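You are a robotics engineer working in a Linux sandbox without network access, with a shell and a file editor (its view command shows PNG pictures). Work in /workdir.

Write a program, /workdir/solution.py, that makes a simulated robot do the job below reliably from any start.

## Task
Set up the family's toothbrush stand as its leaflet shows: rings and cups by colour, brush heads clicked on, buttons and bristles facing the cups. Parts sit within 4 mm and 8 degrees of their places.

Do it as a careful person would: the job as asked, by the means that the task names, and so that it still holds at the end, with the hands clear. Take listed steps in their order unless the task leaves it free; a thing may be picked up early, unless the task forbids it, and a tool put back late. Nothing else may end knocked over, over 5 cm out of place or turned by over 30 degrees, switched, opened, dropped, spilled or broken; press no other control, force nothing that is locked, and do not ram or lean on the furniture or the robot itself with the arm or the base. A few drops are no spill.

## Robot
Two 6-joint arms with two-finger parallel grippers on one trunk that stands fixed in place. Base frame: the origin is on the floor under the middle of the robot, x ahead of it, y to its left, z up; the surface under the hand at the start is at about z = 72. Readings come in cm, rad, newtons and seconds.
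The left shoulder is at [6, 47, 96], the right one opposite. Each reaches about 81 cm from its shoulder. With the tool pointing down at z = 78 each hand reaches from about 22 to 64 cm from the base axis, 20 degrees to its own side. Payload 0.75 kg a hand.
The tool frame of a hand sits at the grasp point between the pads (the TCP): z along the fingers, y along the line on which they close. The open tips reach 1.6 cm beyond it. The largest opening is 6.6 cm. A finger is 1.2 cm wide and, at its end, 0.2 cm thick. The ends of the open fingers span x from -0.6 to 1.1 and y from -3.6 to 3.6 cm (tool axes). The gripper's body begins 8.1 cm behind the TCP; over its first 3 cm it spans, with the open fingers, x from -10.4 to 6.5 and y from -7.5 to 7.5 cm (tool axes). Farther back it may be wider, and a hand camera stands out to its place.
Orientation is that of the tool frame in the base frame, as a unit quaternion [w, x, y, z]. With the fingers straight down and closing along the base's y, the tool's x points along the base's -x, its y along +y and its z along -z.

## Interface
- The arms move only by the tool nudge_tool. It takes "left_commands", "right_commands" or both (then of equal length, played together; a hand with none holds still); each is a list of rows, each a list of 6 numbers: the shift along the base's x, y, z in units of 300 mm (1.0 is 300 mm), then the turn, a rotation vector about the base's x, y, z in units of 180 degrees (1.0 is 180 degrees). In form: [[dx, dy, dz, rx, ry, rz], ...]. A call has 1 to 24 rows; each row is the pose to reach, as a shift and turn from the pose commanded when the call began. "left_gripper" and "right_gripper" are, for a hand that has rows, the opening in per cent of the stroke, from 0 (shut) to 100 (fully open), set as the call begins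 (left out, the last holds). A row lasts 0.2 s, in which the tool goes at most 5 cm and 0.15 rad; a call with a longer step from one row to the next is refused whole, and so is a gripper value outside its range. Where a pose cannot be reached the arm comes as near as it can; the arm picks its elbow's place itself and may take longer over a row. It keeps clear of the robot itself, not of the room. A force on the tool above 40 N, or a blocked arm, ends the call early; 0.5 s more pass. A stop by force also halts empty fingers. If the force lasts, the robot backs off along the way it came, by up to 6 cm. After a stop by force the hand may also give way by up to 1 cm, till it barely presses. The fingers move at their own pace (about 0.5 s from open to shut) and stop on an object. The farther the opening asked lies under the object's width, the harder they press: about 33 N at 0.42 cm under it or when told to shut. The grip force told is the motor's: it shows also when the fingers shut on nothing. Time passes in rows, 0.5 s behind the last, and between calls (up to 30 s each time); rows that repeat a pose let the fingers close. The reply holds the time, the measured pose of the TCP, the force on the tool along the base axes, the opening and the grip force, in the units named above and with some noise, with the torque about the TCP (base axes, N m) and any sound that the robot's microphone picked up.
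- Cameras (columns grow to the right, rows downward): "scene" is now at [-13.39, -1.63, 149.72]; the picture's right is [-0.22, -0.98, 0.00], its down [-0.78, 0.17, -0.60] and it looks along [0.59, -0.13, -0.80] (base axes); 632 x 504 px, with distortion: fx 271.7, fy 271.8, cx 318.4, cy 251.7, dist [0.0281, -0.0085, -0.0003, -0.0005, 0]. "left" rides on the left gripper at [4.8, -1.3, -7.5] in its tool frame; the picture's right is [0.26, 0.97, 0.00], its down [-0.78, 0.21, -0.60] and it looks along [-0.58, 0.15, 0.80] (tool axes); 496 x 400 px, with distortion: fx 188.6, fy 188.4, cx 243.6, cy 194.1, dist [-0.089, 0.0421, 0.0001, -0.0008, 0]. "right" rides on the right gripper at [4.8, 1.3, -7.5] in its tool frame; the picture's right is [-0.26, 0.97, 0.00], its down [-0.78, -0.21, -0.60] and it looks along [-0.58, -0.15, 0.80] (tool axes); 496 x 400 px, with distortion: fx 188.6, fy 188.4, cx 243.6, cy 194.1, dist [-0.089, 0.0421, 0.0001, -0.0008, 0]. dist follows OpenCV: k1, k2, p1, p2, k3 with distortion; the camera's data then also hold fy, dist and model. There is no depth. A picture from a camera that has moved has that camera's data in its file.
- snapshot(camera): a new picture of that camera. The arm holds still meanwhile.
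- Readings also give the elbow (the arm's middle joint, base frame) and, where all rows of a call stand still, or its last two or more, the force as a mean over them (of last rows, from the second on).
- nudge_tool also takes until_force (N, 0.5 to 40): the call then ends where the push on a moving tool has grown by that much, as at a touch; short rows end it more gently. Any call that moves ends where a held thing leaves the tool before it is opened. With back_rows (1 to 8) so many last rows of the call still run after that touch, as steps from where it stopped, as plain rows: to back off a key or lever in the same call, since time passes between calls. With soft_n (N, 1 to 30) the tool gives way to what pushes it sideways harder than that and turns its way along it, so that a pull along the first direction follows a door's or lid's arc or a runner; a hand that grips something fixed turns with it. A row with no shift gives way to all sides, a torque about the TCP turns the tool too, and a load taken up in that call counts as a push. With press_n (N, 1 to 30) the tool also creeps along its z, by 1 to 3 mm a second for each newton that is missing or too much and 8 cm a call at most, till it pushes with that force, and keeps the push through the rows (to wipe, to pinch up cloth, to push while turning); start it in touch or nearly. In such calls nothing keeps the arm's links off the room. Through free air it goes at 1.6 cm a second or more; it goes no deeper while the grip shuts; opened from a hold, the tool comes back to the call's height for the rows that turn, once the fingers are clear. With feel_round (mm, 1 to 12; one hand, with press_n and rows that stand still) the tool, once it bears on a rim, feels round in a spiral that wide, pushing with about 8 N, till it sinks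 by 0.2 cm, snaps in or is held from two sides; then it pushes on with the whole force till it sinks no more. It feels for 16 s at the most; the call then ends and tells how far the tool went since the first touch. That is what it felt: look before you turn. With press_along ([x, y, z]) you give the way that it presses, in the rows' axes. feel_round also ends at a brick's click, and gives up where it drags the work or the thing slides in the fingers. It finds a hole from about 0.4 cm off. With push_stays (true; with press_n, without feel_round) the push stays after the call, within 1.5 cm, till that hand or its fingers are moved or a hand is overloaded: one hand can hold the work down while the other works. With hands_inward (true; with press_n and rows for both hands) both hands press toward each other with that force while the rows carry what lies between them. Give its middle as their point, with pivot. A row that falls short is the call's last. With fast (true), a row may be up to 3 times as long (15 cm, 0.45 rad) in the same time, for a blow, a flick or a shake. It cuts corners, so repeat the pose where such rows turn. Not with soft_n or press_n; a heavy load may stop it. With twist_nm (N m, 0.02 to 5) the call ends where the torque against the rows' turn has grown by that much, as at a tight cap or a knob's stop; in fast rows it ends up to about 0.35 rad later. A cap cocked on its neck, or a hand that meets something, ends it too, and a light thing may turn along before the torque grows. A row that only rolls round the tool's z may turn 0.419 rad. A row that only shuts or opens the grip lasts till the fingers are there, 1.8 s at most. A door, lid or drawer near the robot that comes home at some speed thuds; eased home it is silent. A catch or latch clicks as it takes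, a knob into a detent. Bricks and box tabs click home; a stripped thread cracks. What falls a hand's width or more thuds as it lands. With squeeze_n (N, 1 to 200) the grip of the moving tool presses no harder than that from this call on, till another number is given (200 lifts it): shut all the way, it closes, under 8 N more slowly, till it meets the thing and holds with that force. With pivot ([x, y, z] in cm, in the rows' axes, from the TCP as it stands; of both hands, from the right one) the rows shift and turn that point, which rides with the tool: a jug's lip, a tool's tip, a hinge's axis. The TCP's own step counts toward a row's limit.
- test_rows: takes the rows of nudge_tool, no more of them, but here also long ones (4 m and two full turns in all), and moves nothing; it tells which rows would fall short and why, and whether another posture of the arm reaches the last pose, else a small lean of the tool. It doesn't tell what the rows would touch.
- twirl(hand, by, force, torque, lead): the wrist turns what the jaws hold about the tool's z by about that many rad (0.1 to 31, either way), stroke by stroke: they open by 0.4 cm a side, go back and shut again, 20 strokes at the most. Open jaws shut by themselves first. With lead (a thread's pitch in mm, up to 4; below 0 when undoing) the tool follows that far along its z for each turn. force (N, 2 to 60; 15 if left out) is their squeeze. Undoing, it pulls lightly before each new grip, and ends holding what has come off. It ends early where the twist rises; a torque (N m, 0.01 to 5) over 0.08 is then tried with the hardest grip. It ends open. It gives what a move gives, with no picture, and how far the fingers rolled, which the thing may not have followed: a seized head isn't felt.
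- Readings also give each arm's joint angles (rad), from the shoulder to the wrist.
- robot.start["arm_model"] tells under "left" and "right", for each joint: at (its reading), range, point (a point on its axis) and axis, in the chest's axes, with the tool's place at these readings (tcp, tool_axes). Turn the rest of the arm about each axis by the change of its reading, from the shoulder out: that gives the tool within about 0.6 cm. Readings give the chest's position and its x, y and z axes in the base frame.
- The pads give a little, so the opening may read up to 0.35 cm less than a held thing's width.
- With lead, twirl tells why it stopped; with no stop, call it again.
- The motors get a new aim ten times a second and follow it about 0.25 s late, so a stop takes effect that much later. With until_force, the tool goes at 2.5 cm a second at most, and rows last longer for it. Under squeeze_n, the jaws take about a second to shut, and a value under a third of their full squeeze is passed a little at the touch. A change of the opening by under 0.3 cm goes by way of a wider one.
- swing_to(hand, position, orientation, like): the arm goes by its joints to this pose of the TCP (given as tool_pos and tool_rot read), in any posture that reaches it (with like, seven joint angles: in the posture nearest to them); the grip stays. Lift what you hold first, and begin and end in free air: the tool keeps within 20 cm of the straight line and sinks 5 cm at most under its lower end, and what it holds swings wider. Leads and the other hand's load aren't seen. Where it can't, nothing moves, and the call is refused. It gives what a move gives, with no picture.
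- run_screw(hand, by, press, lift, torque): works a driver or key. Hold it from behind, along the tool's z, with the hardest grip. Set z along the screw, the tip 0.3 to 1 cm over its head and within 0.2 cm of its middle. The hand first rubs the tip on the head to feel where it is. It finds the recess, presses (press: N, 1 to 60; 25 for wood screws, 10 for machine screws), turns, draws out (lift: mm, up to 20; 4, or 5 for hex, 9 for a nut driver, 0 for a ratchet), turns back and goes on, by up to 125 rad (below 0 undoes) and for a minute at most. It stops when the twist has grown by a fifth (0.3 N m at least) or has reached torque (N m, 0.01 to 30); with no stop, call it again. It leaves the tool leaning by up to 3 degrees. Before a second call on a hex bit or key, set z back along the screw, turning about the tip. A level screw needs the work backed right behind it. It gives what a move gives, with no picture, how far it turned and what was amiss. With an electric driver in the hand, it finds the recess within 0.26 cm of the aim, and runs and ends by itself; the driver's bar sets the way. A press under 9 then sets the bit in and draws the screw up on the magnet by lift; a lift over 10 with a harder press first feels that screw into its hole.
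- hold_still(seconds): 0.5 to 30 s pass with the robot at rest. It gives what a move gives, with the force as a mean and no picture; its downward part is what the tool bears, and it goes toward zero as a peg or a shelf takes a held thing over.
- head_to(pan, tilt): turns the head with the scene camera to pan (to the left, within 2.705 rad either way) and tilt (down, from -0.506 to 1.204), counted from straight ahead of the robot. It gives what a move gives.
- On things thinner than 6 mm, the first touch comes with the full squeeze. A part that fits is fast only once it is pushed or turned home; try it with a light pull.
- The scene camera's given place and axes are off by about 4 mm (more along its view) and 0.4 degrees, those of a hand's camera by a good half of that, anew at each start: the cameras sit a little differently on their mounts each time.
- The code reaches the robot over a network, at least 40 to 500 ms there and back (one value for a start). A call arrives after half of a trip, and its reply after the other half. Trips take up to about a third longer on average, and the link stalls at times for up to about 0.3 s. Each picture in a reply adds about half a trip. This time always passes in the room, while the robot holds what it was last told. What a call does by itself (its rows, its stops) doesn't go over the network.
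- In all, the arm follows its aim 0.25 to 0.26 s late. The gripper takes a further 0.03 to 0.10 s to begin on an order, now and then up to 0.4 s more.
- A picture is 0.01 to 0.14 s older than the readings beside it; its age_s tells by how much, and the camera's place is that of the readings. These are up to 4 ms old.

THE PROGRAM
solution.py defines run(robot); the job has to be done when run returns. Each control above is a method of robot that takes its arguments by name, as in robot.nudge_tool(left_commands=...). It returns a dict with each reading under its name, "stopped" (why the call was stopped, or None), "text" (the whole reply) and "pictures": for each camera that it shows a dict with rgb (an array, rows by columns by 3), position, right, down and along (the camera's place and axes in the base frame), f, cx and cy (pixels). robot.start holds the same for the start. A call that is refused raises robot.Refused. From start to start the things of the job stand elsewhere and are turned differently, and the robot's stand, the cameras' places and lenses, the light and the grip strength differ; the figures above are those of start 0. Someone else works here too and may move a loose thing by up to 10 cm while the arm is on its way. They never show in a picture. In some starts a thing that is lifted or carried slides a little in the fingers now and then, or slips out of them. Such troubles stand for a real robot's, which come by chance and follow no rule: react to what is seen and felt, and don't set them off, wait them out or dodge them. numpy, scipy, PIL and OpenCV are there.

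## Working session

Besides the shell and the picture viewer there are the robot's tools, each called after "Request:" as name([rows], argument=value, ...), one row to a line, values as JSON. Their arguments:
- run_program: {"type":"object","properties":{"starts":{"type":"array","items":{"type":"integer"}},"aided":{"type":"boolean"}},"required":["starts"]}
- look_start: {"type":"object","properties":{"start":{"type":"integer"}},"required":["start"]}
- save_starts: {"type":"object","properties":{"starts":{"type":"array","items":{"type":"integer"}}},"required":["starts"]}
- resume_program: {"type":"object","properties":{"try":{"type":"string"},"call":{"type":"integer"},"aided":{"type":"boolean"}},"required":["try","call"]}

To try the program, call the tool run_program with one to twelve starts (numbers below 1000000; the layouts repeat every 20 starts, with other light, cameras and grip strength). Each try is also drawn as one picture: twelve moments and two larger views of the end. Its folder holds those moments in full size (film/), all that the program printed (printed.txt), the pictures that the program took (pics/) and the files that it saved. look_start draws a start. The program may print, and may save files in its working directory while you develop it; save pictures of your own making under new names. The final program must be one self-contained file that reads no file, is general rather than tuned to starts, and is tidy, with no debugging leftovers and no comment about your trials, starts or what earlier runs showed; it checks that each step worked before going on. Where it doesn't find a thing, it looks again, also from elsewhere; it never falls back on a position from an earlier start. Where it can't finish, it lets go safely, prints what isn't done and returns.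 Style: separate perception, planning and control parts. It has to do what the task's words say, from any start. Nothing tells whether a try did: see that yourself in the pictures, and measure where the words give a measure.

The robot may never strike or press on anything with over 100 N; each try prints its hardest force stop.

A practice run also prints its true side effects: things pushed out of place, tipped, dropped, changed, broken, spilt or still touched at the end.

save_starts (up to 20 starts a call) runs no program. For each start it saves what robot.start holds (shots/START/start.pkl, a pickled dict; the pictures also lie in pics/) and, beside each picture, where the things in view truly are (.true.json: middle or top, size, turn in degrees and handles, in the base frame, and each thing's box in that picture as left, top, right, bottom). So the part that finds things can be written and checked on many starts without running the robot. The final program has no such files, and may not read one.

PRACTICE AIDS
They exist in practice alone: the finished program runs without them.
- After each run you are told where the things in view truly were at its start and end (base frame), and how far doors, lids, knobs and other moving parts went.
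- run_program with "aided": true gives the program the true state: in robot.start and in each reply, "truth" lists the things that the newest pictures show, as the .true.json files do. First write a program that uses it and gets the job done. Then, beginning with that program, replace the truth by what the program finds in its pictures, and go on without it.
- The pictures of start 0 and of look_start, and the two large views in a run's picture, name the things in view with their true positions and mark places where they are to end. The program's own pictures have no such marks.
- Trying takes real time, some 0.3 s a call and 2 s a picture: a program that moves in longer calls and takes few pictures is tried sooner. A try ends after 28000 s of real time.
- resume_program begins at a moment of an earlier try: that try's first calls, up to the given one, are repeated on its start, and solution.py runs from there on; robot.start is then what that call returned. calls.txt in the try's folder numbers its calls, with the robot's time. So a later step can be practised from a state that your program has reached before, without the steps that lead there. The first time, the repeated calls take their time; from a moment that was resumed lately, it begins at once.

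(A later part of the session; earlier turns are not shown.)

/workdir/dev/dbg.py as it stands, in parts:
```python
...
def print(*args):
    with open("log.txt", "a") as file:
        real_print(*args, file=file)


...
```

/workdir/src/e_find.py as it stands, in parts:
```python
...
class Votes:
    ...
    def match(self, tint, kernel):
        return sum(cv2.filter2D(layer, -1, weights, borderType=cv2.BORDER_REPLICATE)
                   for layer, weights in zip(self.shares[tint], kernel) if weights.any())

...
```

```bash
cd /workdir; cat src/f_plan.py
```

```text
# ======================================================================================
# Planning
# ======================================================================================

# heights: where on its axis a part is held, best first.  bites: how far along the fingers that point lies.
# spare: how much wider than the part the fingers open.  depth: how far it goes into or onto its place.
# leeway: how far to the side of its place it still finds its way in.
Grip = namedtuple("Grip", "heights bites spare squeeze depth leeway symmetry")
GRIPS = {HANDLE: Grip((6.0, 4.5, 10.2), (0.3, 0.9), 2.4, 200, 1.7, 0.12, 360),
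         RING: Grip((0.9, 0.5), (1.1,), 1.8, 200, 2.65, 0.22, 10),
         HEAD: Grip((1.9, 2.6), (0.5, 1.15, 1.35), 2.4, 200, 0.8, 0.22, 360),
         TUBE: Grip((4.5, 3.4), (0.3, 0.9), 2.6, 18, 1.7, 0.12, 180),
         CUP: Grip((6.3, 4.5), (0.3,), 1.2, 18, 0.6, 0.15, 10)}
LIFT, OPEN = 3.4, 1.2
# The robot's platform, with the berth that the arms give it: the height of its top, and balls along its front edge.
PLATFORM_TOP = 83.0
PLATFORM_EDGE = np.array([(16.5, y, z, 3.3) for y in range(-36, 37, 2) for z in (80, 77)])
Misfit = namedtuple("Misfit", "aside above lean turned")
Access = namedtuple("Access", "cost grasp away opening")
Transfer = namedtuple("Transfer", "cost arm part goal pick place final")


def misfit(shape, pose, goal):
    """How far a part is from a goal: aside, above, leaning, and turned as far as its symmetry lets that show."""
    offset, period = pose[:3, 3] - goal[:3, 3], rad(GRIPS[shape].symmetry)
    turned = (yaw_of(inverse(goal) @ pose) + period / 2) % period - period / 2 if period > 1 else 0.0
    return Misfit(np.linalg.norm(offset[:2]), offset[2], np.arccos(np.clip(pose[:3, 2] @ goal[:3, 2], -1, 1)), turned)


def sits(shape, pose, goal, slack=1.0):
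    """Whether a part is in its place and wants a small turn at the most."""
    limits = np.array([0.35, 0.6 if shape is HEAD else 0.35, rad(12 if shape in (RING, HEAD) else 5), rad(45)])
    return (np.abs(misfit(shape, pose, goal)) < slack * limits).all()


def turns_due(world, part):
    """The turns that a seated part, and what is fixed to it, lack."""
    return np.array([-misfit(each.shape, each.pose, world.goal(each)).turned for each in world.fixed(part)])


def turn_wanted(world, part):
    """By how much a seated part, together with what is fixed to it, should be turned; 0 if it stands as well as need be."""
    turns = turns_due(world, part)
    return 0.0 if np.abs(turns).max() < rad(5.5 if part.clicked else 4) or abs(turns.mean()) < rad(1.5) else turns.mean()


def tool_for(arm, goal, near):
    """The tool pose that has the held part at the goal, turned as near to the tool pose near as symmetry allows."""
    now = near @ arm.in_hand
    yaw = yaw_of(inverse(goal) @ now) - misfit(arm.part.shape, now, goal).turned
    return goal @ upright((0, 0, 0), yaw) @ inverse(arm.in_hand)


def width_at(shape, grasp):
    """How wide a part is between the fingers of a grasp."""
    depth, width, _ = shape.section_at(apply(grasp, (0.3, 0, 0.6))[2])
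    return 2 * np.hypot(depth * grasp[0, 1], width * grasp[1, 1])


@cache
def grasps_of(shape, anyhow=False):
    """Tool poses in a part's frame, what each costs, and its kind: grasps that the part's symmetry makes alike.

    A head may roll as it is gripped, and is best held where the hand's camera faces its bristles.
    anyhow: the wider choice that will do for shifting a lying part.
    """
    grip, poses, costs, kinds = GRIPS[shape], [], [], {}
    heights = shape.height * np.array([0.35, 0.45, 0.25, 0.55, 0.12]) if anyhow else grip.heights
    tilts = range(30, 160, 12) if anyhow else (0, 15, 25, 35, 42, 50, 58, 66, 75, 90, 105, 120)
    options = itertools.product(enumerate(heights), enumerate(grip.bites), tilts, (0, 180), range(0, 360, 10))
    for (high, height), (deep, bite), tilt, roll, heading in options:
        poses.append(make_pose(UP * height, hand_turn(rad(heading), rad(tilt), rad(roll))) @ make_pose((-0.3, 0, -bite)))
        askew = min((abs(heading - 180) + roll) / 35, 1) ** 2 * (shape is HEAD)
        costs.append(high + 1.5 * deep + roll / 90 + (2 * high if anyhow else ((tilt - 38) / 22) ** 2 + 4 * askew))
        kinds.setdefault((height, bite, tilt, roll, heading % grip.symmetry), []).append(len(poses) - 1)
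    return np.array(poses), np.array(costs), np.array(list(kinds.values()))


def grasps_like(shape, grasp):
    """One grasp and those that the part's symmetry makes alike, in the same form."""
    poses = np.array([upright((0, 0, 0), rad(yaw)) @ grasp for yaw in range(0, 360, GRIPS[shape].symmetry)])
    return poses, np.zeros(len(poses)), np.arange(len(poses))[None]


def arm_balls(chain, q):
    _, points, _ = chain.frames(q)
    centres = np.vstack([np.linspace(chain.shoulder, points[2], 6), np.linspace(points[2], points[4], 8)[1:]])
    return np.c_[centres, np.full(len(centres), 4.0)]


class Space:
    """What one arm has to keep clear of, as balls."""

    def __init__(self, world, arm, other=None, without=()):
        self.world, self.arm, self.chain = world, arm, arm.chain
        points = np.vstack([part.cloud for part in world.known(arm.part, *without)] + [world.clutter])
        self.balls, self.edge = np.vstack([np.c_[points, np.full(len(points), 0.45)], PLATFORM_EDGE]), world.tray_edge()
        if other:
            self.avoid(np.vstack([Hand(other.tool, other.opening).balls(), arm_balls(other.chain, other.joints)]))

    def avoid(self, balls):
        self.balls = np.vstack([self.balls, balls + [0, 0, 0, 1.5]])

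    def apart_from(self, pose, shape):
        """The same space without the top of the handle that a ring or a head at this pose sits on."""
        space = copy.copy(self)
        if shape in (RING, HEAD):
            space.balls = self.balls[np.linalg.norm((self.balls[:, :3] - pose[:3, 3]) / [1.6, 1.6, 3.2], axis=1) > 1]
        return space

    def headroom(self, hand):
        """The room under the hand; the fingertips may come much nearer to the ground than the rest."""
        below = np.where(hand.corners[:, 0] < PLATFORM_EDGE[0, 0], PLATFORM_TOP, self.world.ground(hand.corners, 0.3))
        above = hand.corners[:, 2] - below
        room = np.where(apply(hand.back, hand.corners)[:, 2] > 0, 6 * above - 0.3, above - 0.3).min()
        near = self.edge[np.linalg.norm(self.edge[:, :3] - hand.tool[:3, 3], axis=1) < 5]
        return min(room, 2.5 * (hand.distance(near[:, :3]) - near[:, 3]).min() - 0.2) if len(near) else room

    def gap(self, q, opening, load=None, target=None):
        """The room round the arm, up to 2 cm.  load: a shape and its pose in the hand.  target: points between the fingers."""
        hand = Hand(self.chain.forward(q), opening)
        gaps = [2.0, self.headroom(hand)]
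        local = apply(hand.back, self.balls[:, :3])
        near = (np.abs(local - [-3, 0, -7.2]) - [9.5, 7.5, 8.8]).max(axis=1) < self.balls[:, 3] + 2
        if near.any():
            gaps.append((hand.distance(self.balls[near, :3]) - self.balls[near, 3]).min())
        if target is not None:
            gaps.append((hand.distance(target).min() - 0.15) * 4)
        if load and min(gaps) > 0:
            shape, pose = load[0], hand.tool @ load[1]
            near = np.linalg.norm(self.balls[:, :3] - apply(pose, shape.middle), axis=1) < shape.extent + self.balls[:, 3] + 2
            if near.any():
                gaps.append((shape.distance(apply(inverse(pose), self.balls[near, :3])) - self.balls[near, 3]).min())
            cloud = apply(pose, shape.cloud)
            gaps.append((cloud[:, 2] - self.world.ground(cloud, 1.0)).min() - 0.3)
        links = arm_balls(self.chain, q)[6:]
        high = self.balls[self.balls[:, 2] + self.balls[:, 3] > links[:, 2].min() - 6]
        if len(high) and min(gaps) > 0:
            gaps.append((cdist(links[:, :3], high[:, :3]) - links[:, 3:] - high[:, 3]).min())
        return min(gaps)

    def line_gap(self, tool, shift, opening, target=None):
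        """The least room on a straight way from a tool pose."""
        least = 2.0
        for share in np.linspace(1, 0, int(np.linalg.norm(shift) / 1.2) + 2)[:-1]:
            q = self.chain.solve(shifted(tool, shift * share))
            least = min(least, self.gap(q, opening, target=target) if self.chain.strain(q) < np.inf else -1)
            if least < 0:
                break
        return least

    def access(self, shape, pose, grasp):
        """How the hand gets to a grasp on a part at pose, or away from it; None if it can't."""
        tool, target, width = pose @ grasp, apply(pose, shape.cloud), width_at(shape, grasp)
        if Hand(tool, width).distance(target).min() < -0.22:
            return None
        q, best = self.chain.solve(tool), None
        opening = min(STROKE, width + GRIPS[shape].spare)
        if self.gap(q, width + 1.0) > self.gap(q, opening) + 0.15 < 0.9:
            opening = min(opening, width + 1.0)
        room = self.gap(q, opening, target=target)
        if room > 0:
            room = min(room, self.line_gap(tool, UP * LIFT, width))
        back = -tool[:3, 2]
        for extra, way in ((0, back), (0.2, UP), (0.3, unit(back * LEVEL + UP * 0.3))) if room > 0 else ():
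            away = way * (3.5 + 1.1 * shape.radius)
            least = min(room, self.line_gap(tool, away, opening, target))
            if least > 0 and self.gap(self.chain.solve(shifted(tool, away)), opening, target=target) > 0.5:
                cost = extra + 3 * max(1 - least, 0) ** 2
                best = best if best and best.cost <= cost else Access(cost, grasp, away, opening)
                if least == room:
                    break
        return best

    def raised(self, q, level):
        """The joint angles with the tool lifted to a level, and drawn in as far as that needs."""
        tool = self.chain.forward(q)
        inward = unit((self.chain.shoulder - tool[:3, 3]) * LEVEL)
        tries = self.chain.solve(np.array([shifted(tool, UP * max(level - tool[2, 3], 0) + inward * d) for d in range(0, 16, 2)]))
        good = tries[self.chain.strain(tries) < np.inf]
        return good[0] if len(good) else q

    def over(self, q):
        """The joint angles with the tool in the open above all that may stand loose on the table."""
        lifted = (self.raised(q, self.world.stand[2, 3] + level) for level in (15, 19, 23))
        return next((high for high in lifted if self.gap(high, STROKE) > OPEN), q)

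    def way_out(self, q, opening, load):
        """Joint angles from q along the roomiest straight line into the open; None if there is none."""
        tool, gap = self.chain.forward(q), self.gap(q, opening, load)
        if gap >= OPEN:
            return [q]
        best, merit = None, min(gap, 0.1) - 0.4
        ways = unit(np.array([way for way in itertools.product((0, -1, 1), repeat=3) if any(way)]))
        for way in np.vstack([UP, ways @ tool[:3, :3].T, ways]):
            path, least = [q], np.inf
            for reach in np.arange(0.7, 14, 0.7):
                path.append(self.chain.solve(shifted(tool, way * reach)))
                if not np.abs(path[-1] - path[-2]).max() < 0.2 or self.chain.leeway(path[-1]) < min(0.05, self.chain.leeway(q)):
                    break
                gap = self.gap(path[-1], opening, load)
                least = min(least, gap - 0.04 * reach)
                if least <= merit:
                    break
                if gap >= OPEN:
                    best, merit = path, least
                    break
        return best

    def route(self, goal, opening, load=None):
        """The way to the goal as stretches of joint waypoints, each with its pace; None if none is found."""
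        chain = self.chain
        outward, inward = (self.way_out(q, opening, load) for q in (self.arm.joints, goal))
        if not outward or not inward or self.gap(goal, opening, load) < -0.3:
            return None
        start, end = outward[-1], inward[-1]
        levels = min(chain.forward(q)[2, 3] for q in (start, end)) + np.array([3, 6, 9, 12, 15, 19, 24])

        @cache
        def clear(a, b, room):
            count = int((np.abs(np.subtract(a, b)) * [60, 60, 45, 20, 22, 12]).sum() / 1.5) + 2
            return all(self.gap(q, opening, load) > room for q in np.random.default_rng(0).permutation(np.linspace(a, b, count)))

        def ways():
            yield OPEN - 0.2, []
            for room, level in itertools.product((OPEN - 0.2, 0.6), levels):
                yield room, [self.raised(start, level), self.raised(end, level)]
            chance = np.random.default_rng(1)
            for _ in range(300):
                first, last = (self.raised(q + chance.normal(size=6) * chance.choice([0, 0.1]), chance.choice(levels)) for q in (start, end))
                middle = self.raised((first + last) / 2 + chance.normal(size=6) * 0.2, chance.choice(levels))
                if max(chain.strain(q) for q in (first, middle, last)) < np.inf:
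                    yield 0.6, [first, middle, last]

        for room, way in ways():
            legs = list(itertools.pairwise(tuple(q) for q in [start] + way + [end]))
            if all(clear(a, b, room) for a, b in legs):
                legs = [([np.array(b)], 1.8 if load else 2.4) for a, b in legs if np.abs(np.subtract(a, b)).max() > 1e-3]
                return [leg for leg in [(outward[1:], 1.0)] + legs + [(inward[-2::-1], 1.0)] if leg[0]]
        return None


class Site:
    """The grasps that one arm has on a part at one pose, worked out as they are asked for."""

    def __init__(self, space, shape, pose, grasps, misses=()):
        self.space, self.shape, self.pose, self.known = space.apart_from(pose, shape), shape, pose, {}
        self.grasps, costs, self.kinds = grasps
        tools, chain = pose @ self.grasps, space.chain
        strain = np.maximum(*(chain.strain(chain.solve(shifted(tools, UP * z))) for z in (0, LIFT + 1.5)))
        slant = np.abs(tools[:, 2, 1])
        self.costs = np.where((slant < 0.4) & (tools[:, 2, 2] < -0.05), strain + costs / 2 + 30 * slant ** 2, np.inf)
        for miss in misses:
            if np.linalg.norm(miss[:3, 3] - apply(pose, shape.middle)) < shape.extent + 1.5:
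                self.costs += 5 * np.exp(-((tools - miss)[:, :3, :3] ** 2).sum(axis=(1, 2)) / 0.6)
        self.bounds = self.costs[self.kinds].min(axis=1)

    def best(self, kind):
            best = None
            for i in sorted(self.kinds[kind], key=lambda i: self.costs[i]):
                if self.costs[i] >= (best.cost - 0.1 if best else np.inf):
                    break
                access = self.space.access(self.shape, self.pose, self.grasps[i])
                if access and (not best or access.cost + self.costs[i] < best.cost):
                    best = access._replace(cost=access.cost + self.costs[i])
            self.known[kind] = best
        return self.known[kind]


class Planner:
    """Plans how to take one part nearer to its place."""

    def __init__(self, world, arms, part, without=()):
        self.world, self.part, self.shape = world, part, part.shape
        self.spaces = [Space(world, arm, without=[part, *without]) for arm in arms]
        self.here = self.sites(part.pose)

    def sites(self, pose, anyhow=False):
        return [Site(space, self.shape, pose, grasps_of(self.shape, anyhow), self.part.misses) for space in self.spaces]

    def link(self, starts, ends, final=False):
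        """The cheapest transfer by one arm between two poses, or None."""
        best = None
        options = [(bound, i, kind) for i in range(len(starts))
                   for kind, bound in enumerate(starts[i].bounds + ends[i].bounds) if bound < np.inf]
        for bound, i, kind in sorted(options):
            if best and bound > best.cost - 0.2:
                break
            pick = starts[i].best(kind)
            place = pick and ends[i].best(kind)
            if place and (not best or pick.cost + place.cost < best.cost):
                best = Transfer(pick.cost + place.cost, starts[i].space.arm, self.part, ends[i].pose, pick, place, final)
        return best

    def spots(self, toward, pose, count):
        """Free places on the tray for the part in a pose about the origin, roomy ones on the way to a point first."""
        world, half, room = self.world, self.world.tray_size, self.shape.radius
        grid = apply(world.tray, [(x, y, 0) for x in np.arange(-half[0], half[0]) for y in np.arange(-half[1], half[1])])
        spines = grid[:, None] + apply(pose, np.linspace(0 * UP, self.shape.height * UP, 6)) * LEVEL
        things = KDTree(np.vstack([self.spaces[0].balls[:, :3], world.pins])[:, :2])
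        free = things.query(spines[..., :2])[0].min(axis=1) - room
        cost = 0.1 * np.linalg.norm(grid - toward, axis=1) + 0.04 * np.linalg.norm(grid - self.part.middle, axis=1) - np.minimum(free, 4.5)
        cost[(free < 1.0) | ((world.inside_tray(spines) < room + 0.8) | world.on_stand(spines, room + 1.5)).any(axis=1)] = np.inf
        for _ in range(count):
            if cost.min() < np.inf:
                spot = grid[cost.argmin()]
                cost[np.linalg.norm(grid - spot, axis=1) < 4] = np.inf
                yield spot

    def standing(self, goal):
        """Poses in which the part may be stood on the tray, turned as nearly as at its goal as can be."""
        spots = list(self.spots(goal[:3, 3], make_pose(), 10))
        for yaw in sorted(range(-180, 180, 40), key=abs) if GRIPS[self.shape].symmetry > 10 else [0]:
            for spot in spots[:10 if abs(yaw) < 30 else 4]:
                yield upright(spot, yaw_of(goal) + rad(yaw))

    def lying(self, goal):
        """Poses in which the part may be laid on the tray, as it lies now but turned about the vertical."""
        axis = inverse(self.world.tray)[:3, :3] @ self.part.pose[:3, 2]
        for bearing in (90, -90, 60, -60, 120, -120, 30, -30, 0, 150, -150):
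            pose = resting(self.shape, rotation(UP * (rad(bearing) - np.arctan2(axis[1], axis[0]))) @ self.part.pose[:3, :3])
            yield from (shifted(pose, spot) for spot in self.spots(goal[:3, 3], pose, 4))

    def direct(self, goal):
        return self.link(self.here, self.sites(goal), final=True)

    def staged(self, goal):
        """A transfer to a pose on the tray from which the goal is easier to reach."""
        there, best, fallback, found = self.sites(goal), None, None, 0
        for pose in self.standing(goal):
            sites = self.sites(pose)
            first = self.link(self.here, sites)
            second = first and self.link(sites, there)
            fallback = fallback or first
            if second:
                found += 1
                best = min(best or first._replace(cost=np.inf), first._replace(cost=first.cost + second.cost), key=lambda t: t.cost)
                if found == 3:
                    break
        return best or fallback and fallback._replace(cost=fallback.cost + 30)

    def relaid(self, goal):
        """A transfer that lays a lying part so that it can be stood up next."""
        here, ups = self.sites(self.part.pose, True), [self.sites(up) for up in itertools.islice(self.standing(goal), 0, None, 4)]
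        for pose in self.lying(goal):
            first, sites = self.link(here, self.sites(pose, True)), self.sites(pose)
            if first and any(self.link(sites, up) for up in ups):
                return first._replace(cost=first.cost + 40)
        return None

    def roundabout(self, goal):
        return self.staged(goal) or (self.relaid(goal) if lean_of(self.part.pose) > 1 else None)

    def aside(self, goal, point):
        """A transfer to a pose on the tray that is well away from a point."""
        poses = (pose for pose in self.standing(shifted(goal, 2 * (self.world.tray[:3, 3] - point)))
                 if np.linalg.norm(pose[:2, 3] - point[:2]) > 12)
        return next(filter(None, (self.link(self.here, self.sites(pose)) for pose in poses)), None)

    def onward(self, goal, final):
        """Where the first arm can put the part as it now holds it: at the goal, or else anywhere on the tray."""
        space = self.spaces[0]
        grasps = grasps_like(self.shape, inverse(space.arm.in_hand))
        for pose in itertools.chain([goal] * final, self.standing(goal), self.lying(goal) if self.shape is not RING else ()):
            place = Site(space, self.shape, pose, grasps).best(0)
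            if place:
                return Transfer(place.cost, space.arm, self.part, pose, None, place, pose is goal)
        return None


def candidates(world, shape, place):
    """The parts that may go to a place, the fittest first: of like parts, those further left go further left."""
    loose = sorted((p for p in world.known() if p.shape is shape and not p.seated and (p.colour == "pale" or p.place == place)),
                   key=lambda p: -p.middle[1])
    rank = sum(not world.seated(shape, i) for i in range(place))
    return sorted(loose, key=lambda p: -1 if p.place == place else abs(loose.index(p) - rank))


def plan_step(world, arms, parts, goal):
    """The next move toward having one of the parts, the fittest first, at the goal; None if there is none."""
    planners, plans = [], []
    for rank, part in enumerate(parts):
        planners.append(Planner(world, arms, part))
        plan = planners[-1].direct(goal)
        plans += [plan._replace(cost=plan.cost + 2 * rank)] if plan else []
        if any(plan.cost < 2 * rank + 4 for plan in plans):
            break
    if all(plan.cost > 9 and plan.part.shape is not HEAD for plan in plans):
        plans += filter(None, [planners[0].roundabout(goal)])
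    return min(plans, key=lambda plan: plan.cost) if plans else plan_clearing(world, arms, parts[0], goal)


def plan_turn(world, arms, part, turn):
    """How to turn a seated part in its place, by itself or else by what is fixed to it; None if neither can be gripped."""
    plans = (Planner(world, arms, each).direct(each.pose @ upright((0, 0, 0), turn)) for each in world.fixed(part))
    return next(filter(None, plans), None)


def plan_clearing(world, arms, part, goal):
    """A move that takes aside a loose part that keeps the hands from this one or from its goal."""
    ends = np.array([part.middle, goal[:3, 3]])
    for other in sorted(world.known(part), key=lambda p: cdist([p.middle], ends).min()):
        if not other.seated and cdist([other.middle], ends).min() < 14:
            planner = Planner(world, arms, part, [other])
            plan = (planner.direct(goal) or planner.roundabout(goal)) and Planner(world, arms, other).aside(goal, part.middle)
            if plan:
                return plan
    return None


def plan_views(space, focus, bearings, points, screens, distances):
    """Joint angles from which an arm's camera sees the points, best first.  bearings: pairs of azimuth and cost."""
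    seat, options = space.arm.eye.seat, []
    for (azimuth, cost), distance, elevation in itertools.product(bearings, distances, (15, 27, 40)):
        eye = focus + distance * (rotation(UP * azimuth) @ [np.cos(rad(elevation)), 0, np.sin(rad(elevation))])
        axes = hand_turn(azimuth + np.pi, rad(76 - elevation))
        options.append((cost + distance / 6 + ((elevation - 25) / 20) ** 2, make_pose(eye - axes @ seat[:3, 3], axes), eye))
    joints = space.chain.solve(np.array([tool for _, tool, _ in options]))
    costs = space.chain.strain(joints) / 3 + [cost for cost, _, _ in options]
    good = []
    for i in np.argsort(costs)[:np.isfinite(costs).sum()]:
        if len(good) < 15 and space.gap(joints[i], STROKE) > OPEN:
            hidden = np.any([screen.hides(points, options[i][2]) for screen in screens], axis=0)
            good.append((costs[i] + 6 * hidden.mean(), i))
    return [(cost, joints[i]) for cost, i in sorted(good)[:3]]


def plan_watch(world, arm, other, goal):
    """The other arm's space, and where its camera sees from the side how the part that this arm holds meets its place."""
    part, space = arm.part, Space(world, other, arm)
    space.avoid(np.c_[part.cloud, np.zeros(len(part.cloud))][::8])
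    space.avoid(Hand(tool_for(arm, goal, arm.tool), STROKE).balls())
    focus = goal[:3, 3] + UP * GRIPS[part.shape].depth
    toward = apply(arm.tool, arm.eye.seat[:3, 3]) - focus
    bearings = [(np.arctan2(toward[1], toward[0]) + turn, 4 * (1 - abs(np.sin(turn)))) for turn in rad(np.arange(-150, 151, 15))]
    points = np.vstack([circle(focus + UP * z, part.shape.radius, 8)[0] for z in (0.1, 1.2)])
    screens = [Hand(arm.tool, arm.opening)] + world.known(part, world.bearer(part))
    return space, plan_views(space, focus, bearings, points, screens, (14, 17, 21, 26, 33))


def plan_front_view(world, arm, parts, front, side):
    """Where an arm's camera sees parts whose fronts have this bearing: from a little to one side, a tube from half-way."""
    points = np.array([apply(part.pose, (part.shape.mark or part.shape).middle) for part in parts])
    aside = 40 if parts[0].shape is TUBE else 12
    bearings = [(front + side * rad(aside + off), (off / 10) ** 2) for off in (0, -8, 8, 16, -16, 24, -24)]
    distances = np.array([14, 17, 21, 26]) + 0.2 * np.ptp(points[:, 2])
    return plan_views(Space(world, arm), points.mean(axis=0), bearings, points, world.known(*parts), distances)
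```

```bash
cd /workdir; cat dev/t103.py; cat dev/sub.py; diff /tmp/src_019/g_control.py src/g_control.py
```

```text
# closed-loop smoke test of the task logic on a kinematic fake robot, perception stubbed by truth
exec(open('/workdir/dev/t30.py').read().split("if __name__")[0])
exec(open('/workdir/dev/dbg.py').read().split('def angles')[1].join(['def angles','']).split('def dump')[0])
import types
def dump(*a):pass
def setback(j):pass
DEBUG.update(t=0,recorder=types.SimpleNamespace(log=[]))
class Fake:
    class Refused(Exception):pass
    def __init__(s):
        s.start=st;s.q={a.side:a.reading.copy() for a in arms};s.model={a.side:a.model for a in arms};s.open={k:6.6 for k in SIDES};s.aim={k:v.copy() for k,v in s.q.items()};s.t=0;s.heard=None;s.job=None
    def reply(s):
        r=dict(t=s.t,stopped=None,text='',heard=s.heard);s.heard=None
        for k in SIDES:
            if s.job:
                a=s.job.rig.arms[k=='right'];gap=s.aim[k]-a.rest_aim(s.q[k])+a.bias;s.q[k]=s.q[k]+gap-np.clip(gap,-a.PLAY,a.PLAY)
            q=s.q[k];r.update({k+'_joint angles':np.insert(q,2,0),k+'_tool_pos':s.model[k].forward(q)[:3,3],k+'_opening':s.open[k],k+'_contact_force':[0,0,0]})
        return r
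    def swing_to(s,hand,position,orientation,like):
        s.aim[hand]=s.model[hand].refine(make_pose(position,Rotation.from_quat(np.roll(orientation,-1)).as_matrix()),s.q[hand]);return s.reply()
    def nudge_tool(s,**o):
        for k in SIDES:
            if k+'_commands' in o:
                T=s.model[k].forward(s.aim[k]);s.t+=.2*len(o[k+'_commands'])+.5
                for row in o[k+'_commands']:
                    s.aim[k]=s.model[k].refine(make_pose(T[:3,3]+np.array(row[:3])*30,rotation(np.array(row[3:])*np.pi)@T[:3,:3]),s.aim[k]);s.reply()
            if k+'_gripper' in o:s.open[k]=o[k+'_gripper']*.066 or s.width
        return s.reply()
    def snapshot(s,camera):
        p=dict(st['pictures'][camera])
        if camera!='scene':
            a=s.job.rig.arms[camera=='right'];T=a.model.forward(s.q[camera])@a.eye.mount;p.update(position=T[:3,3],right=T[:3,0],down=T[:3,1],along=T[:3,2])
        return dict(pictures={camera:p})
def fit_of(pose):return types.SimpleNamespace(pose=pose.copy(),support=.7,mark=.9,count=100,spread=.1)
rng=np.random.default_rng(0)
locate=lambda w,p,pose,*a,**k:fit_of(pose)
locate_held=lambda w,p,tool,g,v:fit_of(tool@g)
locate_goal=lambda w,p,v:(w.goal(p),v)
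locate_seated=lambda w,p,v:fit_of(upright(w.goal(p)[:3,3],yaw_of(p.pose)+rng.normal()*.04))
gone=lambda *a:[]
_roll=roll_of_held
def roll_of_held(pose,view):_roll(pose,view);return .02
_take=Worker.take
def take(s,arm,part,access):R.width=width_at(part.shape,access.grasp);_take(s,arm,part,access)
Worker.take=take
_press=Rig.press
def press(s,arm,point,forces):
    arm.part.clicked=rng.random()<.7;_press(s,arm,point,forces[:1])
Rig.press=press
R=Fake();job=Job(R);R.job=job;w=true_world(int(sys.argv[1]));job.world.__dict__.update(w.__dict__);job.scout.get_bearings=lambda:None;job.scout.search=lambda:None
print(job.do(),R.t)
def sub(p,*pairs):
    p='/workdir/src/'+p;s=open(p).read()
    for a,b in pairs:
        assert s.count(a)==1,(p,a,s.count(a));s=s.replace(a,b)
    open(p,'w').write(s)
def cut(p,a,b,new):
    p='/workdir/src/'+p;s=open(p).read();i=s.index(a);j=s.index(b,i) if b else len(s)
    open(p,'w').write(s[:i]+new+s[j:])
20c20
<         self.part, self.in_hand = None, None
---
>         self.part = self.in_hand = self.gripped = None
48a49,51
>     def outward(self, point):
>         return unit((point - self.chain.shoulder) * LEVEL)
> 
51,52c54
<         outward = unit((point - self.chain.shoulder) * [1, 1, 0])
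<         return 0.4 * outward + 0.3 * self.hand * np.cross(outward, UP) - UP
---
>         return 0.4 * self.outward(point) + 0.3 * self.hand * np.cross(self.outward(point), UP) - UP
67c69
<             aims.append(self.rest_aim(q) + way * self.PLAY)
---
>             aims.append(np.clip(self.rest_aim(q) + way * self.PLAY, *(self.model.limits + [0.003, -0.003]).T))
69a72,82
>     def shift_for(self, point, move):
>         """The shift of the aim that makes a point riding with the tool move so, for all the big joints' play."""
>         lead, play = self.aim - self.rest_aim(self.joints), self.PLAY * [1, 1, 1, 0, 0, 0]
>         lead[3:] = 0
>         per_shift = np.linalg.inv(self.model.jacobian(self.aim, self.model.forward(self.aim)[:3, 3]))[:, :3]
>         per_turn, shift = self.chain.jacobian(self.joints, apply(self.tool, point))[:3], np.array(move)
>         for _ in range(12):
>             pull = lead + per_shift @ shift
>             shift += 0.7 * (move - per_turn @ (pull - np.clip(pull, np.minimum(-play, lead), np.maximum(play, lead))))
>         return shift
> 
178,179c191,192
<         way = arm.slant(target)
<         for left in (0.75, 0.5, 0.25, 0):
---
>         way, target = arm.slant(target), target - 0.06 * arm.outward(target)
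>         for left in (0.8, 0.55, 0.3, 0):
181c194,195
<             self.shift(arm, [miss / 2, miss] + [miss + way * 0.1, miss + way * 0.1 - UP * 0.6] * (left == 0))
---
>             moves = [miss / 2, miss] + [miss - UP * 0.1, miss - UP * 0.7] * (left == 0)
>             self.shift(arm, [arm.shift_for(point, move) for move in moves])
```

```bash
cd /workdir; python3 - <<'E'
import glob,re,numpy as np
D={}
for f in sorted(glob.glob('runs/01[89]_*/log.txt')):
    for l in open(f):
        m=re.match(r'\s+glide ([\d.]+) \[(.*?)\]',l)
        if m: D.setdefault(m[1],[]).append(np.linalg.norm([float(x) for x in m[2].split()]))
for k,v in D.items(): print(k,len(v),np.percentile(v,[50,90,97,99,100]).round(1))
E
cat dev/t105.py | head -40; grep -h -A8 "press 4" runs/019_start3[0-3]/log.txt | head -70
```

```text
0.75 141 [ 4.9  8.3 10.  12.4 14.1]
0.5 141 [ 3.9  6.9  8.3  9.3 11.5]
0.25 141 [ 1.8  4.6  6.6  7.8 10.4]
0 141 [ 5.8  7.7  8.3 10.8 12.9]
import re,glob,sys
for run in sys.argv[1:]:
  for f in sorted(glob.glob('runs/%s_start*/log.txt'%run)):
    L=open(f).read().split('\n');last=''
    for i,l in enumerate(L):
        if not l.startswith(' ') and not l.startswith('Setback') and not l.startswith('STOP'): last=l
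        if l.startswith('   press 4 ') or l.startswith('   press 3 ') or (l.startswith('   press') and not L[i-1].startswith('   press') and not 'SOUND' in L[i-1]):
            j=i
            while L[j].startswith('   press') or 'SOUND' in L[j]: j+=1
            P=[x for x in L[i:j] if 'press' in x]
            z=[[float(v) for v in re.findall(r'\[(.*?)\]',x)[0].split()] for x in P]
            F=[[float(v) for v in re.findall(r'\[(.*?)\]',x)[1].split()] for x in P]
            dn=[x for x in L[max(0,i-3):i] if 'down' in x]
            d=re.findall(r'\[(.*?)\]',dn[-1])[0].split() if dn else 'adj'
            ok=any('SOUND snap' in x for x in L[i:j])
            nxt=[x for x in L[j:j+12] if 'seat head' in x or 'STOP' in x or 'hover' in x]
            print(f[5:16].replace('_start',':').ljust(7),last.split()[1][:4],'OK ' if ok else 'NO ',d,'z',[x[2] for x in z],'lat',z[-1][:2],'F',[round(x[2]) for x in F],'' if ok else (nxt[0][:70] if nxt else ''))grep: runs/019_start3[0-3]/log.txt: No such file or directory
```

```bash
cd /workdir; ls runs | grep -E "^0(19|20)" | tr '\n' ' '; python3 dev/t105.py 019 020 | cut -c1-190 | head -70
```

```text
019_start0 019_start11 019_start14 019_start19 019_start2 019_start4 019_start5 019_start8 020_start23 020_start26 020_start29 020_start30 020_start31 020_start32 020_start33 020_start34 020_start35 020_start36 020_start37 020_start38 019:0/  1 OK  ['1.9', '-2.6', '1.1'] z [-2.3, -6.0, -7.7, -11.6] lat [-2.0, 4.1] F [4, 7, 12, 13] 
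019:0/  2 OK  ['0.9', '1.5', '0.5'] z [-3.2, -5.3, -6.4, -10.1] lat [-3.2, -2.9] F [4, 8, 12, 13] 
019:0/  0 OK  ['0.8', '-0.7', '0.2'] z [-3.1, -4.8, -9.3] lat [-2.5, 2.5] F [5, 8, 9] 
019:0/  3 OK  ['1.7', '0.6', '-0.'] z [-3.8, -5.5, -10.1] lat [-2.6, -2.3] F [5, 10, 11] 
019:11  1 OK  ['1.1', '-0.8', '-0.'] z [-2.1, -5.5, -7.1, -10.9] lat [-3.2, 1.6] F [4, 7, 10, 13] 
019:11  2 OK  ['1.6', '-0.7', '-0.9'] z [-3.2, -5.4, -6.2, -10.2] lat [-2.9, 1.8] F [6, 8, 12, 13] 
019:11  0 OK  ['1.1', '-2.', '0.7'] z [-1.7, -5.1, -7.1, -11.2] lat [-3.7, 3.1] F [4, 7, 11, 11] 
019:11  3 OK  ['0.8', '-0.2', '1.4'] z [-5.6, -6.9, -11.1] lat [-3.3, 2.1] F [4, 6, 10] 
019:14  1 OK  ['3.', '-3.1', '0.1'] z [-2.9, -5.4, -10.2] lat [-4.1, 3.7] F [3, 8, 8] 
019:14  2 OK  ['2.8', '-1.1', '1.8'] z [-3.2, -5.4, -6.9, -10.7] lat [-4.0, 2.9] F [4, 7, 12, 12] 
019:14  0 OK  ['1.1', '-1.8', '0.2'] z [-3.2, -4.6, -9.4] lat [-3.0, 2.5] F [4, 9, 8] 
019:14  3 OK  ['0.5', '2.3', '1.'] z [-2.1, -6.0, -7.4, -11.4] lat [-2.8, -2.5] F [6, 7, 11, 13] 
019:19  1 OK  ['2.9', '-3.3', '-0.3'] z [-3.4, -6.8, -8.3, -12.4] lat [-4.3, 4.1] F [3, 6, 9, 11] 
019:19  2 OK  ['1.7', '-1.4', '0.4'] z [-3.9, -5.1, -9.9] lat [-1.9, 1.8] F [6, 9, 12] 
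019:19  0 NO  ['3.3', '-0.2', '3.1'] z [-0.2, -0.6, -0.7, -0.8, -0.9, -19.7] lat [-7.6, 6.1] F [7, 12, 16, 17, 19, 14]    seat head 0.21 mark 0.07 n 256 fronts 2 aside 0.49 above 0.03 lean 
019:19  0 OK  ['1.9', '-2.3', '4.3'] z [-0.2, -9.8, -11.3, -12.5, -16.1] lat [-6.0, 4.1] F [7, 5, 9, 10, 11] 
019:2/  1 OK  ['5.', '-4.5', '0.5'] z [-1.0, -5.6, -9.9] lat [-2.4, 1.6] F [7, 8, 11] 
019:2/  2 OK  ['0.', '3.6', '2.1'] z [-1.7, -5.9, -7.3, -11.8] lat [-3.7, -3.9] F [5, 7, 9, 10] 
019:2/  0 OK  ['-0.', '-1.9', '1.5'] z [-4.0, -5.7, -10.7] lat [-4.5, 2.8] F [5, 8, 10] 
019:2/  3 OK  ['3.8', '1.2', '-0.3'] z [-4.5, -5.3, -9.7] lat [-3.3, -2.8] F [6, 8, 11] 
019:4/  1 OK  ['0.6', '-1.2', '0.1'] z [-1.2, -5.0, -6.9, -10.7] lat [-2.7, 2.1] F [5, 7, 11, 12] 
019:4/  2 OK  ['3.', '1.7', '0.1'] z [-4.1, -6.4, -7.4, -11.1] lat [-3.1, -2.6] F [4, 8, 11, 14] 
019:4/  0 OK  ['3.8', '-2.9', '1.3'] z [-2.0, -5.8, -7.3, -11.5] lat [-5.1, 2.6] F [4, 8, 10, 12] 
019:4/  3 OK  ['1.', '1.', '0.2'] z [-1.0, -5.1, -6.5, -11.2] lat [-2.6, -3.3] F [5, 6, 10, 12] 
019:5/  1 OK  ['1.', '3.2', '0.8'] z [-3.0, -5.6, -10.4] lat [-1.8, -2.7] F [4, 9, 11] 
019:5/  2 OK  ['3.2', '0.5', '-0.1'] z [-4.4, -5.8, -7.7, -11.3] lat [-4.4, -2.5] F [4, 7, 11, 12] 
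019:5/  0 OK  ['-0.2', '1.', '0.7'] z [-4.5, -6.0, -9.9] lat [-4.2, 1.9] F [4, 8, 9] 
019:5/  3 OK  ['3.9', '1.8', '-0.'] z [-3.1, -4.7, -10.1] lat [-3.0, -2.0] F [6, 9, 11] 
019:8/  1 OK  ['2.2', '-1.7', '1.4'] z [-1.6, -5.7, -10.4] lat [-2.4, 2.9] F [5, 8, 10] 
019:8/  2 OK  ['2.4', '-2.6', '0.6'] z [-4.2, -5.7, -10.4] lat [-2.4, 2.5] F [5, 10, 12] 
019:8/  0 NO  ['2.7', '-1.9', '2.4'] z [-0.0, -0.2, -0.1, -0.3, -2.4, -51.8] lat [-21.5, 10.6] F [9, 12, 16, 18, 18, 2]    seat head 0.30 mark 0.03 n 236 fronts 2 aside 0.48 above -1.10 lean
019:8/  0 NO  ['0.1', '-3.4', '-1.4'] z [-9.4, -12.6, -12.8, -12.9, -13.9, -15.2] lat [-7.6, 2.3] F [2, 6, 10, 13, 15, 20]    seat head 0.33 mark 0.02 n 256 fronts 2 aside 0.10 above -0.95 l
020:23  1 OK  ['1.3', '-2.2', '-0.4'] z [-3.3, -5.3, -7.3, -11.0] lat [-4.2, 2.3] F [3, 8, 12, 12] 
020:26  1 OK  ['0.5', '1.', '0.3'] z [-3.3, -4.3, -8.7] lat [-3.1, 1.2] F [5, 7, 9] 
020:26  2 OK  ['-0.2', '0.6', '-2.7'] z [-0.1, -0.9, -4.7] lat [-1.4, 0.5] F [10, 11, 13] 
020:26  0 OK  ['0.4', '-2.4', '1.9'] z [-2.9, -4.2, -9.0] lat [-3.1, 1.8] F [5, 8, 11] 
020:26  3 OK  ['0.2', '-1.1', '2.'] z [-1.5, -5.6, -10.9] lat [-1.2, 2.3] F [5, 8, 11] 
020:29  1 OK  ['0.3', '0.3', '2.4'] z [-6.6, -7.7, -11.5] lat [-2.4, 2.0] F [6, 8, 12] 
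020:29  2 OK  ['0.1', '-0.7', '1.3'] z [-3.8, -5.6, -10.3] lat [-3.5, -2.9] F [5, 8, 10] 
020:29  0 OK  ['0.9', '-1.', '-1.1'] z [-3.3, -4.8, -9.3] lat [-3.2, 0.9] F [6, 10, 11] 
020:30  1 NO  ['-3.4', '-0.1', '-5.3'] z [-9.4, -19.8, -27.9, -35.6, -41.1] lat [-13.3, 11.0] F [1, 1, 1, 2, 2]    hover aside 0.07 above 0.09 lean 0.4 turn -0.2 1622.4 862
020:30  1 NO  ['-0.5', '-0.5', '-4.3'] z [-10.9, -16.6, -30.9, -33.5, -41.8] lat [-13.4, 11.9] F [0, 2, 1, 2, 1]    hover aside 0.28 above -0.42 lean 6.1 turn 0.2 1647.9 878
020:30  1 NO  ['-3.8', '1.6', '-2.9'] z [-6.1, -15.9, -24.0, -35.2, -39.0] lat [-14.0, 11.0] F [1, 1, 3, 1, 1]    hover aside 0.21 above -0.08 lean 1.5 turn -0.2 1676.2 896
020:30  1 NO  ['-2.6', '-1.', '1.1'] z [-5.9, -16.0, -24.3, -30.0, -36.4] lat [-12.5, 9.9] F [2, 1, 0, 2, 2]    hover aside 0.14 above 0.40 lean 0.4 turn 0.0 1700.0 911
020:30  1 NO  ['-5.', '-1.1', '-2.5'] z [-7.4, -16.6, -25.1, -35.2, -40.8] lat [-14.0, 10.5] F [2, 3, 2, 2, 2]    hover aside 0.13 above -0.08 lean 0.1 turn 0.3 1727.6 929
020:30  1 NO  ['-3.3', '-0.', '-1.5'] z [-7.7, -17.2, -25.5, -33.0, -36.1] lat [-12.8, 10.0] F [2, 0, 2, 1, 2]    hover aside 0.21 above 0.41 lean 0.6 turn -0.1 1774.1 954
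020:30  1 NO  ['-1.9', '-0.7', '-3.8'] z [-9.8, -18.0, -30.2, -34.6, -42.2] lat [-14.3, 11.8] F [1, 1, 1, 2, 0]    hover aside 0.24 above -0.20 lean 1.9 turn -0.1 1805.8 975
020:30  1 NO  ['-1.1', '-0.1', '-3.3'] z [-6.7, -16.9, -26.2, -35.0, -38.2] lat [-13.3, 10.3] F [2, 3, 2, 2, 2]    hover aside 0.09 above -0.04 lean 0.5 turn -0.0 1830.4 990
020:30  1 NO  ['-1.', '-0.2', '-1.2'] z [-7.5, -16.1, -28.0, -34.4, -40.0] lat [-13.0, 10.2] F [2, 2, 1, 1, 1]    hover aside 0.13 above -0.07 lean 0.3 turn 0.2 1854.5 1005
020:30  1 NO  ['-0.1', '-0.5', '-0.4'] z [-5.7, -14.6, -24.6, -32.3, -36.0] lat [-12.3, 9.9] F [2, 3, 3, 3, 2]    hover aside 0.11 above 0.35 lean 0.4 turn 0.1 1878.1 1020
020:30  1 NO  ['0.', '-1.2', '0.7'] z [-8.8, -17.7, -26.7, -37.3, -38.8] lat [-12.5, 10.4] F [2, 1, 2, 0, 2]    hover aside 0.15 above -0.22 lean 1.7 turn 0.2 1902.0 1035
020:30  1 NO  ['-1.2', '-0.7', '-2.3'] z [-9.1, -23.1, -29.1, -37.2, -38.5] lat [-11.3, 11.5] F [2, 0, 0, 0, 2]    hover aside 0.11 above 0.20 lean 0.8 turn 0.2 2078.0 1124
020:30  1 NO  ['-2.5', '0.7', '-4.1'] z [-10.5, -22.7, -29.1, -34.2, -42.2] lat [-11.4, 13.4] F [2, 0, 0, 2, 2]    hover aside 0.12 above -0.44 lean 0.4 turn 0.3 2103.0 1139
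020:30  1 NO  ['-4.2', '3.', '-7.7'] z [-8.5, -16.8, -28.4, -33.2, -40.4] lat [-12.0, 12.3] F [1, 2, 1, 2, 0]    hover aside 0.17 above -0.21 lean 0.4 turn -0.0 2130.6 1157
020:30  1 NO  ['-3.4', '1.1', '-3.3'] z [-3.8, -16.5, -23.3, -33.4, -39.8] lat [-11.0, 12.0] F [2, 1, 2, 1, 1]    hover aside 0.25 above -0.52 lean 1.9 turn -0.2 2167.1 1181
020:30  1 NO  ['-5.7', '1.8', '-6.4'] z [-8.0, -17.7, -27.7, -35.9, -43.7] lat [-14.0, 11.9] F [2, 2, 3, 2, 1]    hover aside 0.13 above -0.02 lean 1.1 turn 0.2 2247.7 1231
020:30  1 NO  ['-2.4', '1.', '-6.8'] z [-11.4, -19.0, -30.5, -34.7, -40.4] lat [-11.6, 12.0] F [1, 1, 1, 1, 2]    hover aside 0.16 above -0.43 lean 1.3 turn 0.4 2272.2 1246
020:30  1 NO  ['-4.4', '0.6', '-3.5'] z [-8.7, -15.3, -25.2, -32.8, -37.9] lat [-12.8, 12.4] F [2, 1, 2, 1, 1]    hover aside 0.16 above 0.54 lean 0.7 turn -0.3 2299.7 1264
020:30  1 NO  ['-0.1', '-0.4', '-1.3'] z [-8.7, -19.0, -30.0, -34.4, -39.1] lat [-11.5, 11.5] F [2, 2, 0, 2, 2]    hover aside 0.25 above -0.32 lean 1.4 turn 0.0 2327.9 1282
020:30  1 NO  ['-2.4', '-0.4', '-0.2'] z [-7.8, -21.7, -30.4, -34.3, -37.7] lat [-10.6, 10.6] F [2, 0, 1, 1, 3]    hover aside 0.17 above -0.19 lean 1.0 turn 0.0 2351.8 1297
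020:30  1 NO  ['-4.2', '2.4', '-5.1'] z [-8.3, -17.5, -27.7, -36.1, -43.5] lat [-15.7, 12.1] F [2, 2, 1, 1, 2]    hover aside 0.17 above -0.32 lean 2.7 turn 0.3 2490.1 1364
020:30  1 NO  ['-1.8', '-1.8', '-2.5'] z [-7.6, -19.0, -28.8, -33.4, -38.3] lat [-13.2, 10.7] F [2, 2, 2, 1, 2]    hover aside 0.17 above -0.17 lean 1.5 turn 0.1 2515.2 1379
020:30  1 NO  ['-3.1', '-2.1', '-1.6'] z [-8.4, -16.4, -30.5, -33.6, -39.3] lat [-13.8, 10.9] F [3, 3, 1, 1, 1]    hover aside 0.15 above 0.05 lean 2.1 turn -0.1 2539.1 1394
020:30  1 NO  ['0.1', '0.6', '0.1'] z [-6.7, -16.5, -28.0, -33.9, -40.9] lat [-16.0, 11.7] F [2, 2, 1, 2, 1]    hover aside 0.18 above 0.28 lean 1.9 turn 0.0 2563.5 1409
020:30  1 NO  ['-2.9', '-0.3', '-6.1'] z [-9.8, -17.6, -26.6, -34.2, -39.2] lat [-13.4, 9.6] F [1, 3, 3, 2, 2]    hover aside 0.05 above -0.18 lean 1.0 turn 0.2 2588.3 1424
020:30  1 NO  ['0.4', '-1.8', '1.2'] z [-7.7, -17.1, -26.2, -33.2, -38.3] lat [-14.0, 8.1] F [2, 2, 2, 2, 2] 
020:31  2 OK  ['-0.1', '-1.5', '-0.1'] z [-3.0, -5.1, -9.4] lat [-3.2, 2.3] F [6, 7, 10] 
020:33  1 NO  ['-0.5', '0.3', '-1.4'] z [-4.8, -12.6, -19.8, -27.3, -30.4] lat [-12.2, 6.6] F [2, 2, 2, 2, 2]    hover aside 0.26 above 0.04 lean 0.5 turn 0.5 1535.4 782
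020:33  1 NO  ['-1.7', '0.8', '-3.2'] z [-4.4, -13.4, -21.1, -27.9, -30.5] lat [-13.8, 6.1] F [2, 1, 2, 1, 1]    hover aside 0.23 above -0.05 lean 0.5 turn 1.8 1555.9 797
020:33  1 NO  ['-2.8', '0.5', '-3.4'] z [-4.9, -13.2, -21.9, -27.6, -31.9] lat [-13.9, 8.1] F [2, 2, 1, 1, 1]    hover aside 0.18 above 0.00 lean 0.4 turn 1.2 1576.8 812
```

```bash
cd /workdir; python3 - <<'E'
import glob,re,numpy as np
D={}
for f in sorted(glob.glob('runs/0[12][890]_*/log.txt')):
    if '/010' in f: continue
    for l in open(f):
        m=re.match(r'\s+seat (?:\w+ )?(\w+) ([\d.]+) mark ([\d.]+) n (\d+) fronts (\d)',l)
        if m: D.setdefault(m[1],[]).append((float(m[2]),f[5:16].replace('_start',':'),float(m[3]),int(m[4])))
for k,v in D.items():
    v.sort();print(k,len(v),np.percentile([x[0] for x in v],[5,25,50]).round(2));print('   ',v[:22])
E
```

```text
handle 306 [0.45 0.49 0.52]
    [(0.16, '020:31', 0.31, 523), (0.18, '020:29', 0.02, 360), (0.19, '020:32', 0.34, 426), (0.19, '020:38', 0.28, 534), (0.4, '019:4/', 0.81, 457), (0.4, '019:4/', 0.95, 407), (0.4, '020:33', 0.97, 445), (0.41, '019:4/', 0.92, 469), (0.41, '020:34', 0.94, 361), (0.43, '020:35', 0.92, 197), (0.44, '019:8/', 0.84, 422), (0.44, '020:33', 0.93, 431), (0.44, '020:38', 0.93, 490), (0.44, '020:38', 0.97, 420), (0.45, '019:4/', 0.91, 201), (0.45, '019:4/', 0.91, 407), (0.45, '020:33', 0.95, 414), (0.45, '020:33', 0.95, 468), (0.45, '020:34', 0.86, 464), (0.45, '020:38', 0.95, 597), (0.46, '019:0/', 0.85, 184), (0.46, '019:19', 0.84, 480)]
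ring 217 [0.53 0.58 0.61]
    [(0.48, '020:33', 0.0, 278), (0.5, '019:8/', 0.0, 298), (0.5, '020:38', 0.0, 245), (0.51, '020:38', 0.0, 263), (0.52, '019:4/', 0.0, 274), (0.52, '020:34', 0.0, 257), (0.52, '020:34', 0.0, 264), (0.52, '020:34', 0.0, 273), (0.53, '019:4/', 0.0, 132), (0.53, '019:4/', 0.0, 237), (0.53, '020:26', 0.0, 243), (0.53, '020:26', 0.0, 259), (0.54, '019:5/', 0.0, 262), (0.54, '019:5/', 0.0, 276), (0.54, '019:8/', 0.0, 273), (0.54, '020:23', 0.0, 306), (0.54, '020:32', 0.0, 282), (0.54, '020:33', 0.0, 283), (0.54, '020:35', 0.0, 279), (0.54, '020:36', 0.0, 282), (0.55, '019:2/', 0.0, 268), (0.55, '019:4/', 0.0, 243)]
head 138 [0.54 0.61 0.65]
    [(0.21, '019:19', 0.07, 256), (0.3, '019:8/', 0.03, 236), (0.31, '020:23', 0.01, 254), (0.33, '019:8/', 0.02, 256), (0.5, '020:26', 0.94, 130), (0.53, '019:5/', 0.89, 129), (0.54, '019:5/', 0.87, 128), (0.54, '020:35', 0.88, 127), (0.55, '020:26', 0.94, 257), (0.55, '020:35', 0.92, 259), (0.55, '020:37', 0.92, 257), (0.56, '019:14', 0.85, 258), (0.56, '019:19', 0.85, 199), (0.57, '019:11', 0.85, 130), (0.58, '019:11', 0.82, 257), (0.58, '019:5/', 0.86, 257), (0.59, '019:19', 0.88, 248), (0.59, '019:4/', 0.81, 195), (0.59, '019:4/', 0.83, 100), (0.59, '019:4/', 0.84, 206), (0.59, '019:5/', 0.83, 229), (0.59, '019:5/', 0.84, 128)]
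tube 7 [0.57 0.6  0.63]
    [(0.57, '020:35', 0.0, 391), (0.58, '019:5/', 0.0, 365), (0.62, '020:26', 0.0, 361), (0.63, '019:0/', 0.0, 392), (0.64, '019:4/', 0.0, 392), (0.66, '019:2/', 0.0, 385), (0.67, '019:11', 0.0, 364)]
cup 28 [0.52 0.56 0.6 ]
    [(0.5, '020:26', 0.0, 316), (0.52, '020:35', 0.0, 318), (0.53, '019:4/', 0.0, 320), (0.54, '019:4/', 0.0, 317), (0.54, '020:35', 0.0, 320), (0.55, '019:4/', 0.0, 319), (0.55, '019:5/', 0.0, 317), (0.57, '019:0/', 0.0, 320), (0.58, '020:26', 0.0, 318), (0.59, '019:0/', 0.0, 319), (0.59, '019:2/', 0.0, 318), (0.59, '019:4/', 0.0, 316), (0.59, '019:5/', 0.0, 314), (0.6, '019:11', 0.0, 279), (0.6, '019:11', 0.0, 287), (0.6, '020:26', 0.0, 316), (0.61, '019:11', 0.0, 319), (0.61, '019:5/', 0.0, 319), (0.61, '020:35', 0.0, 316), (0.62, '019:11', 0.0, 320), (0.62, '019:5/', 0.0, 316), (0.63, '020:35', 0.0, 316)]
```

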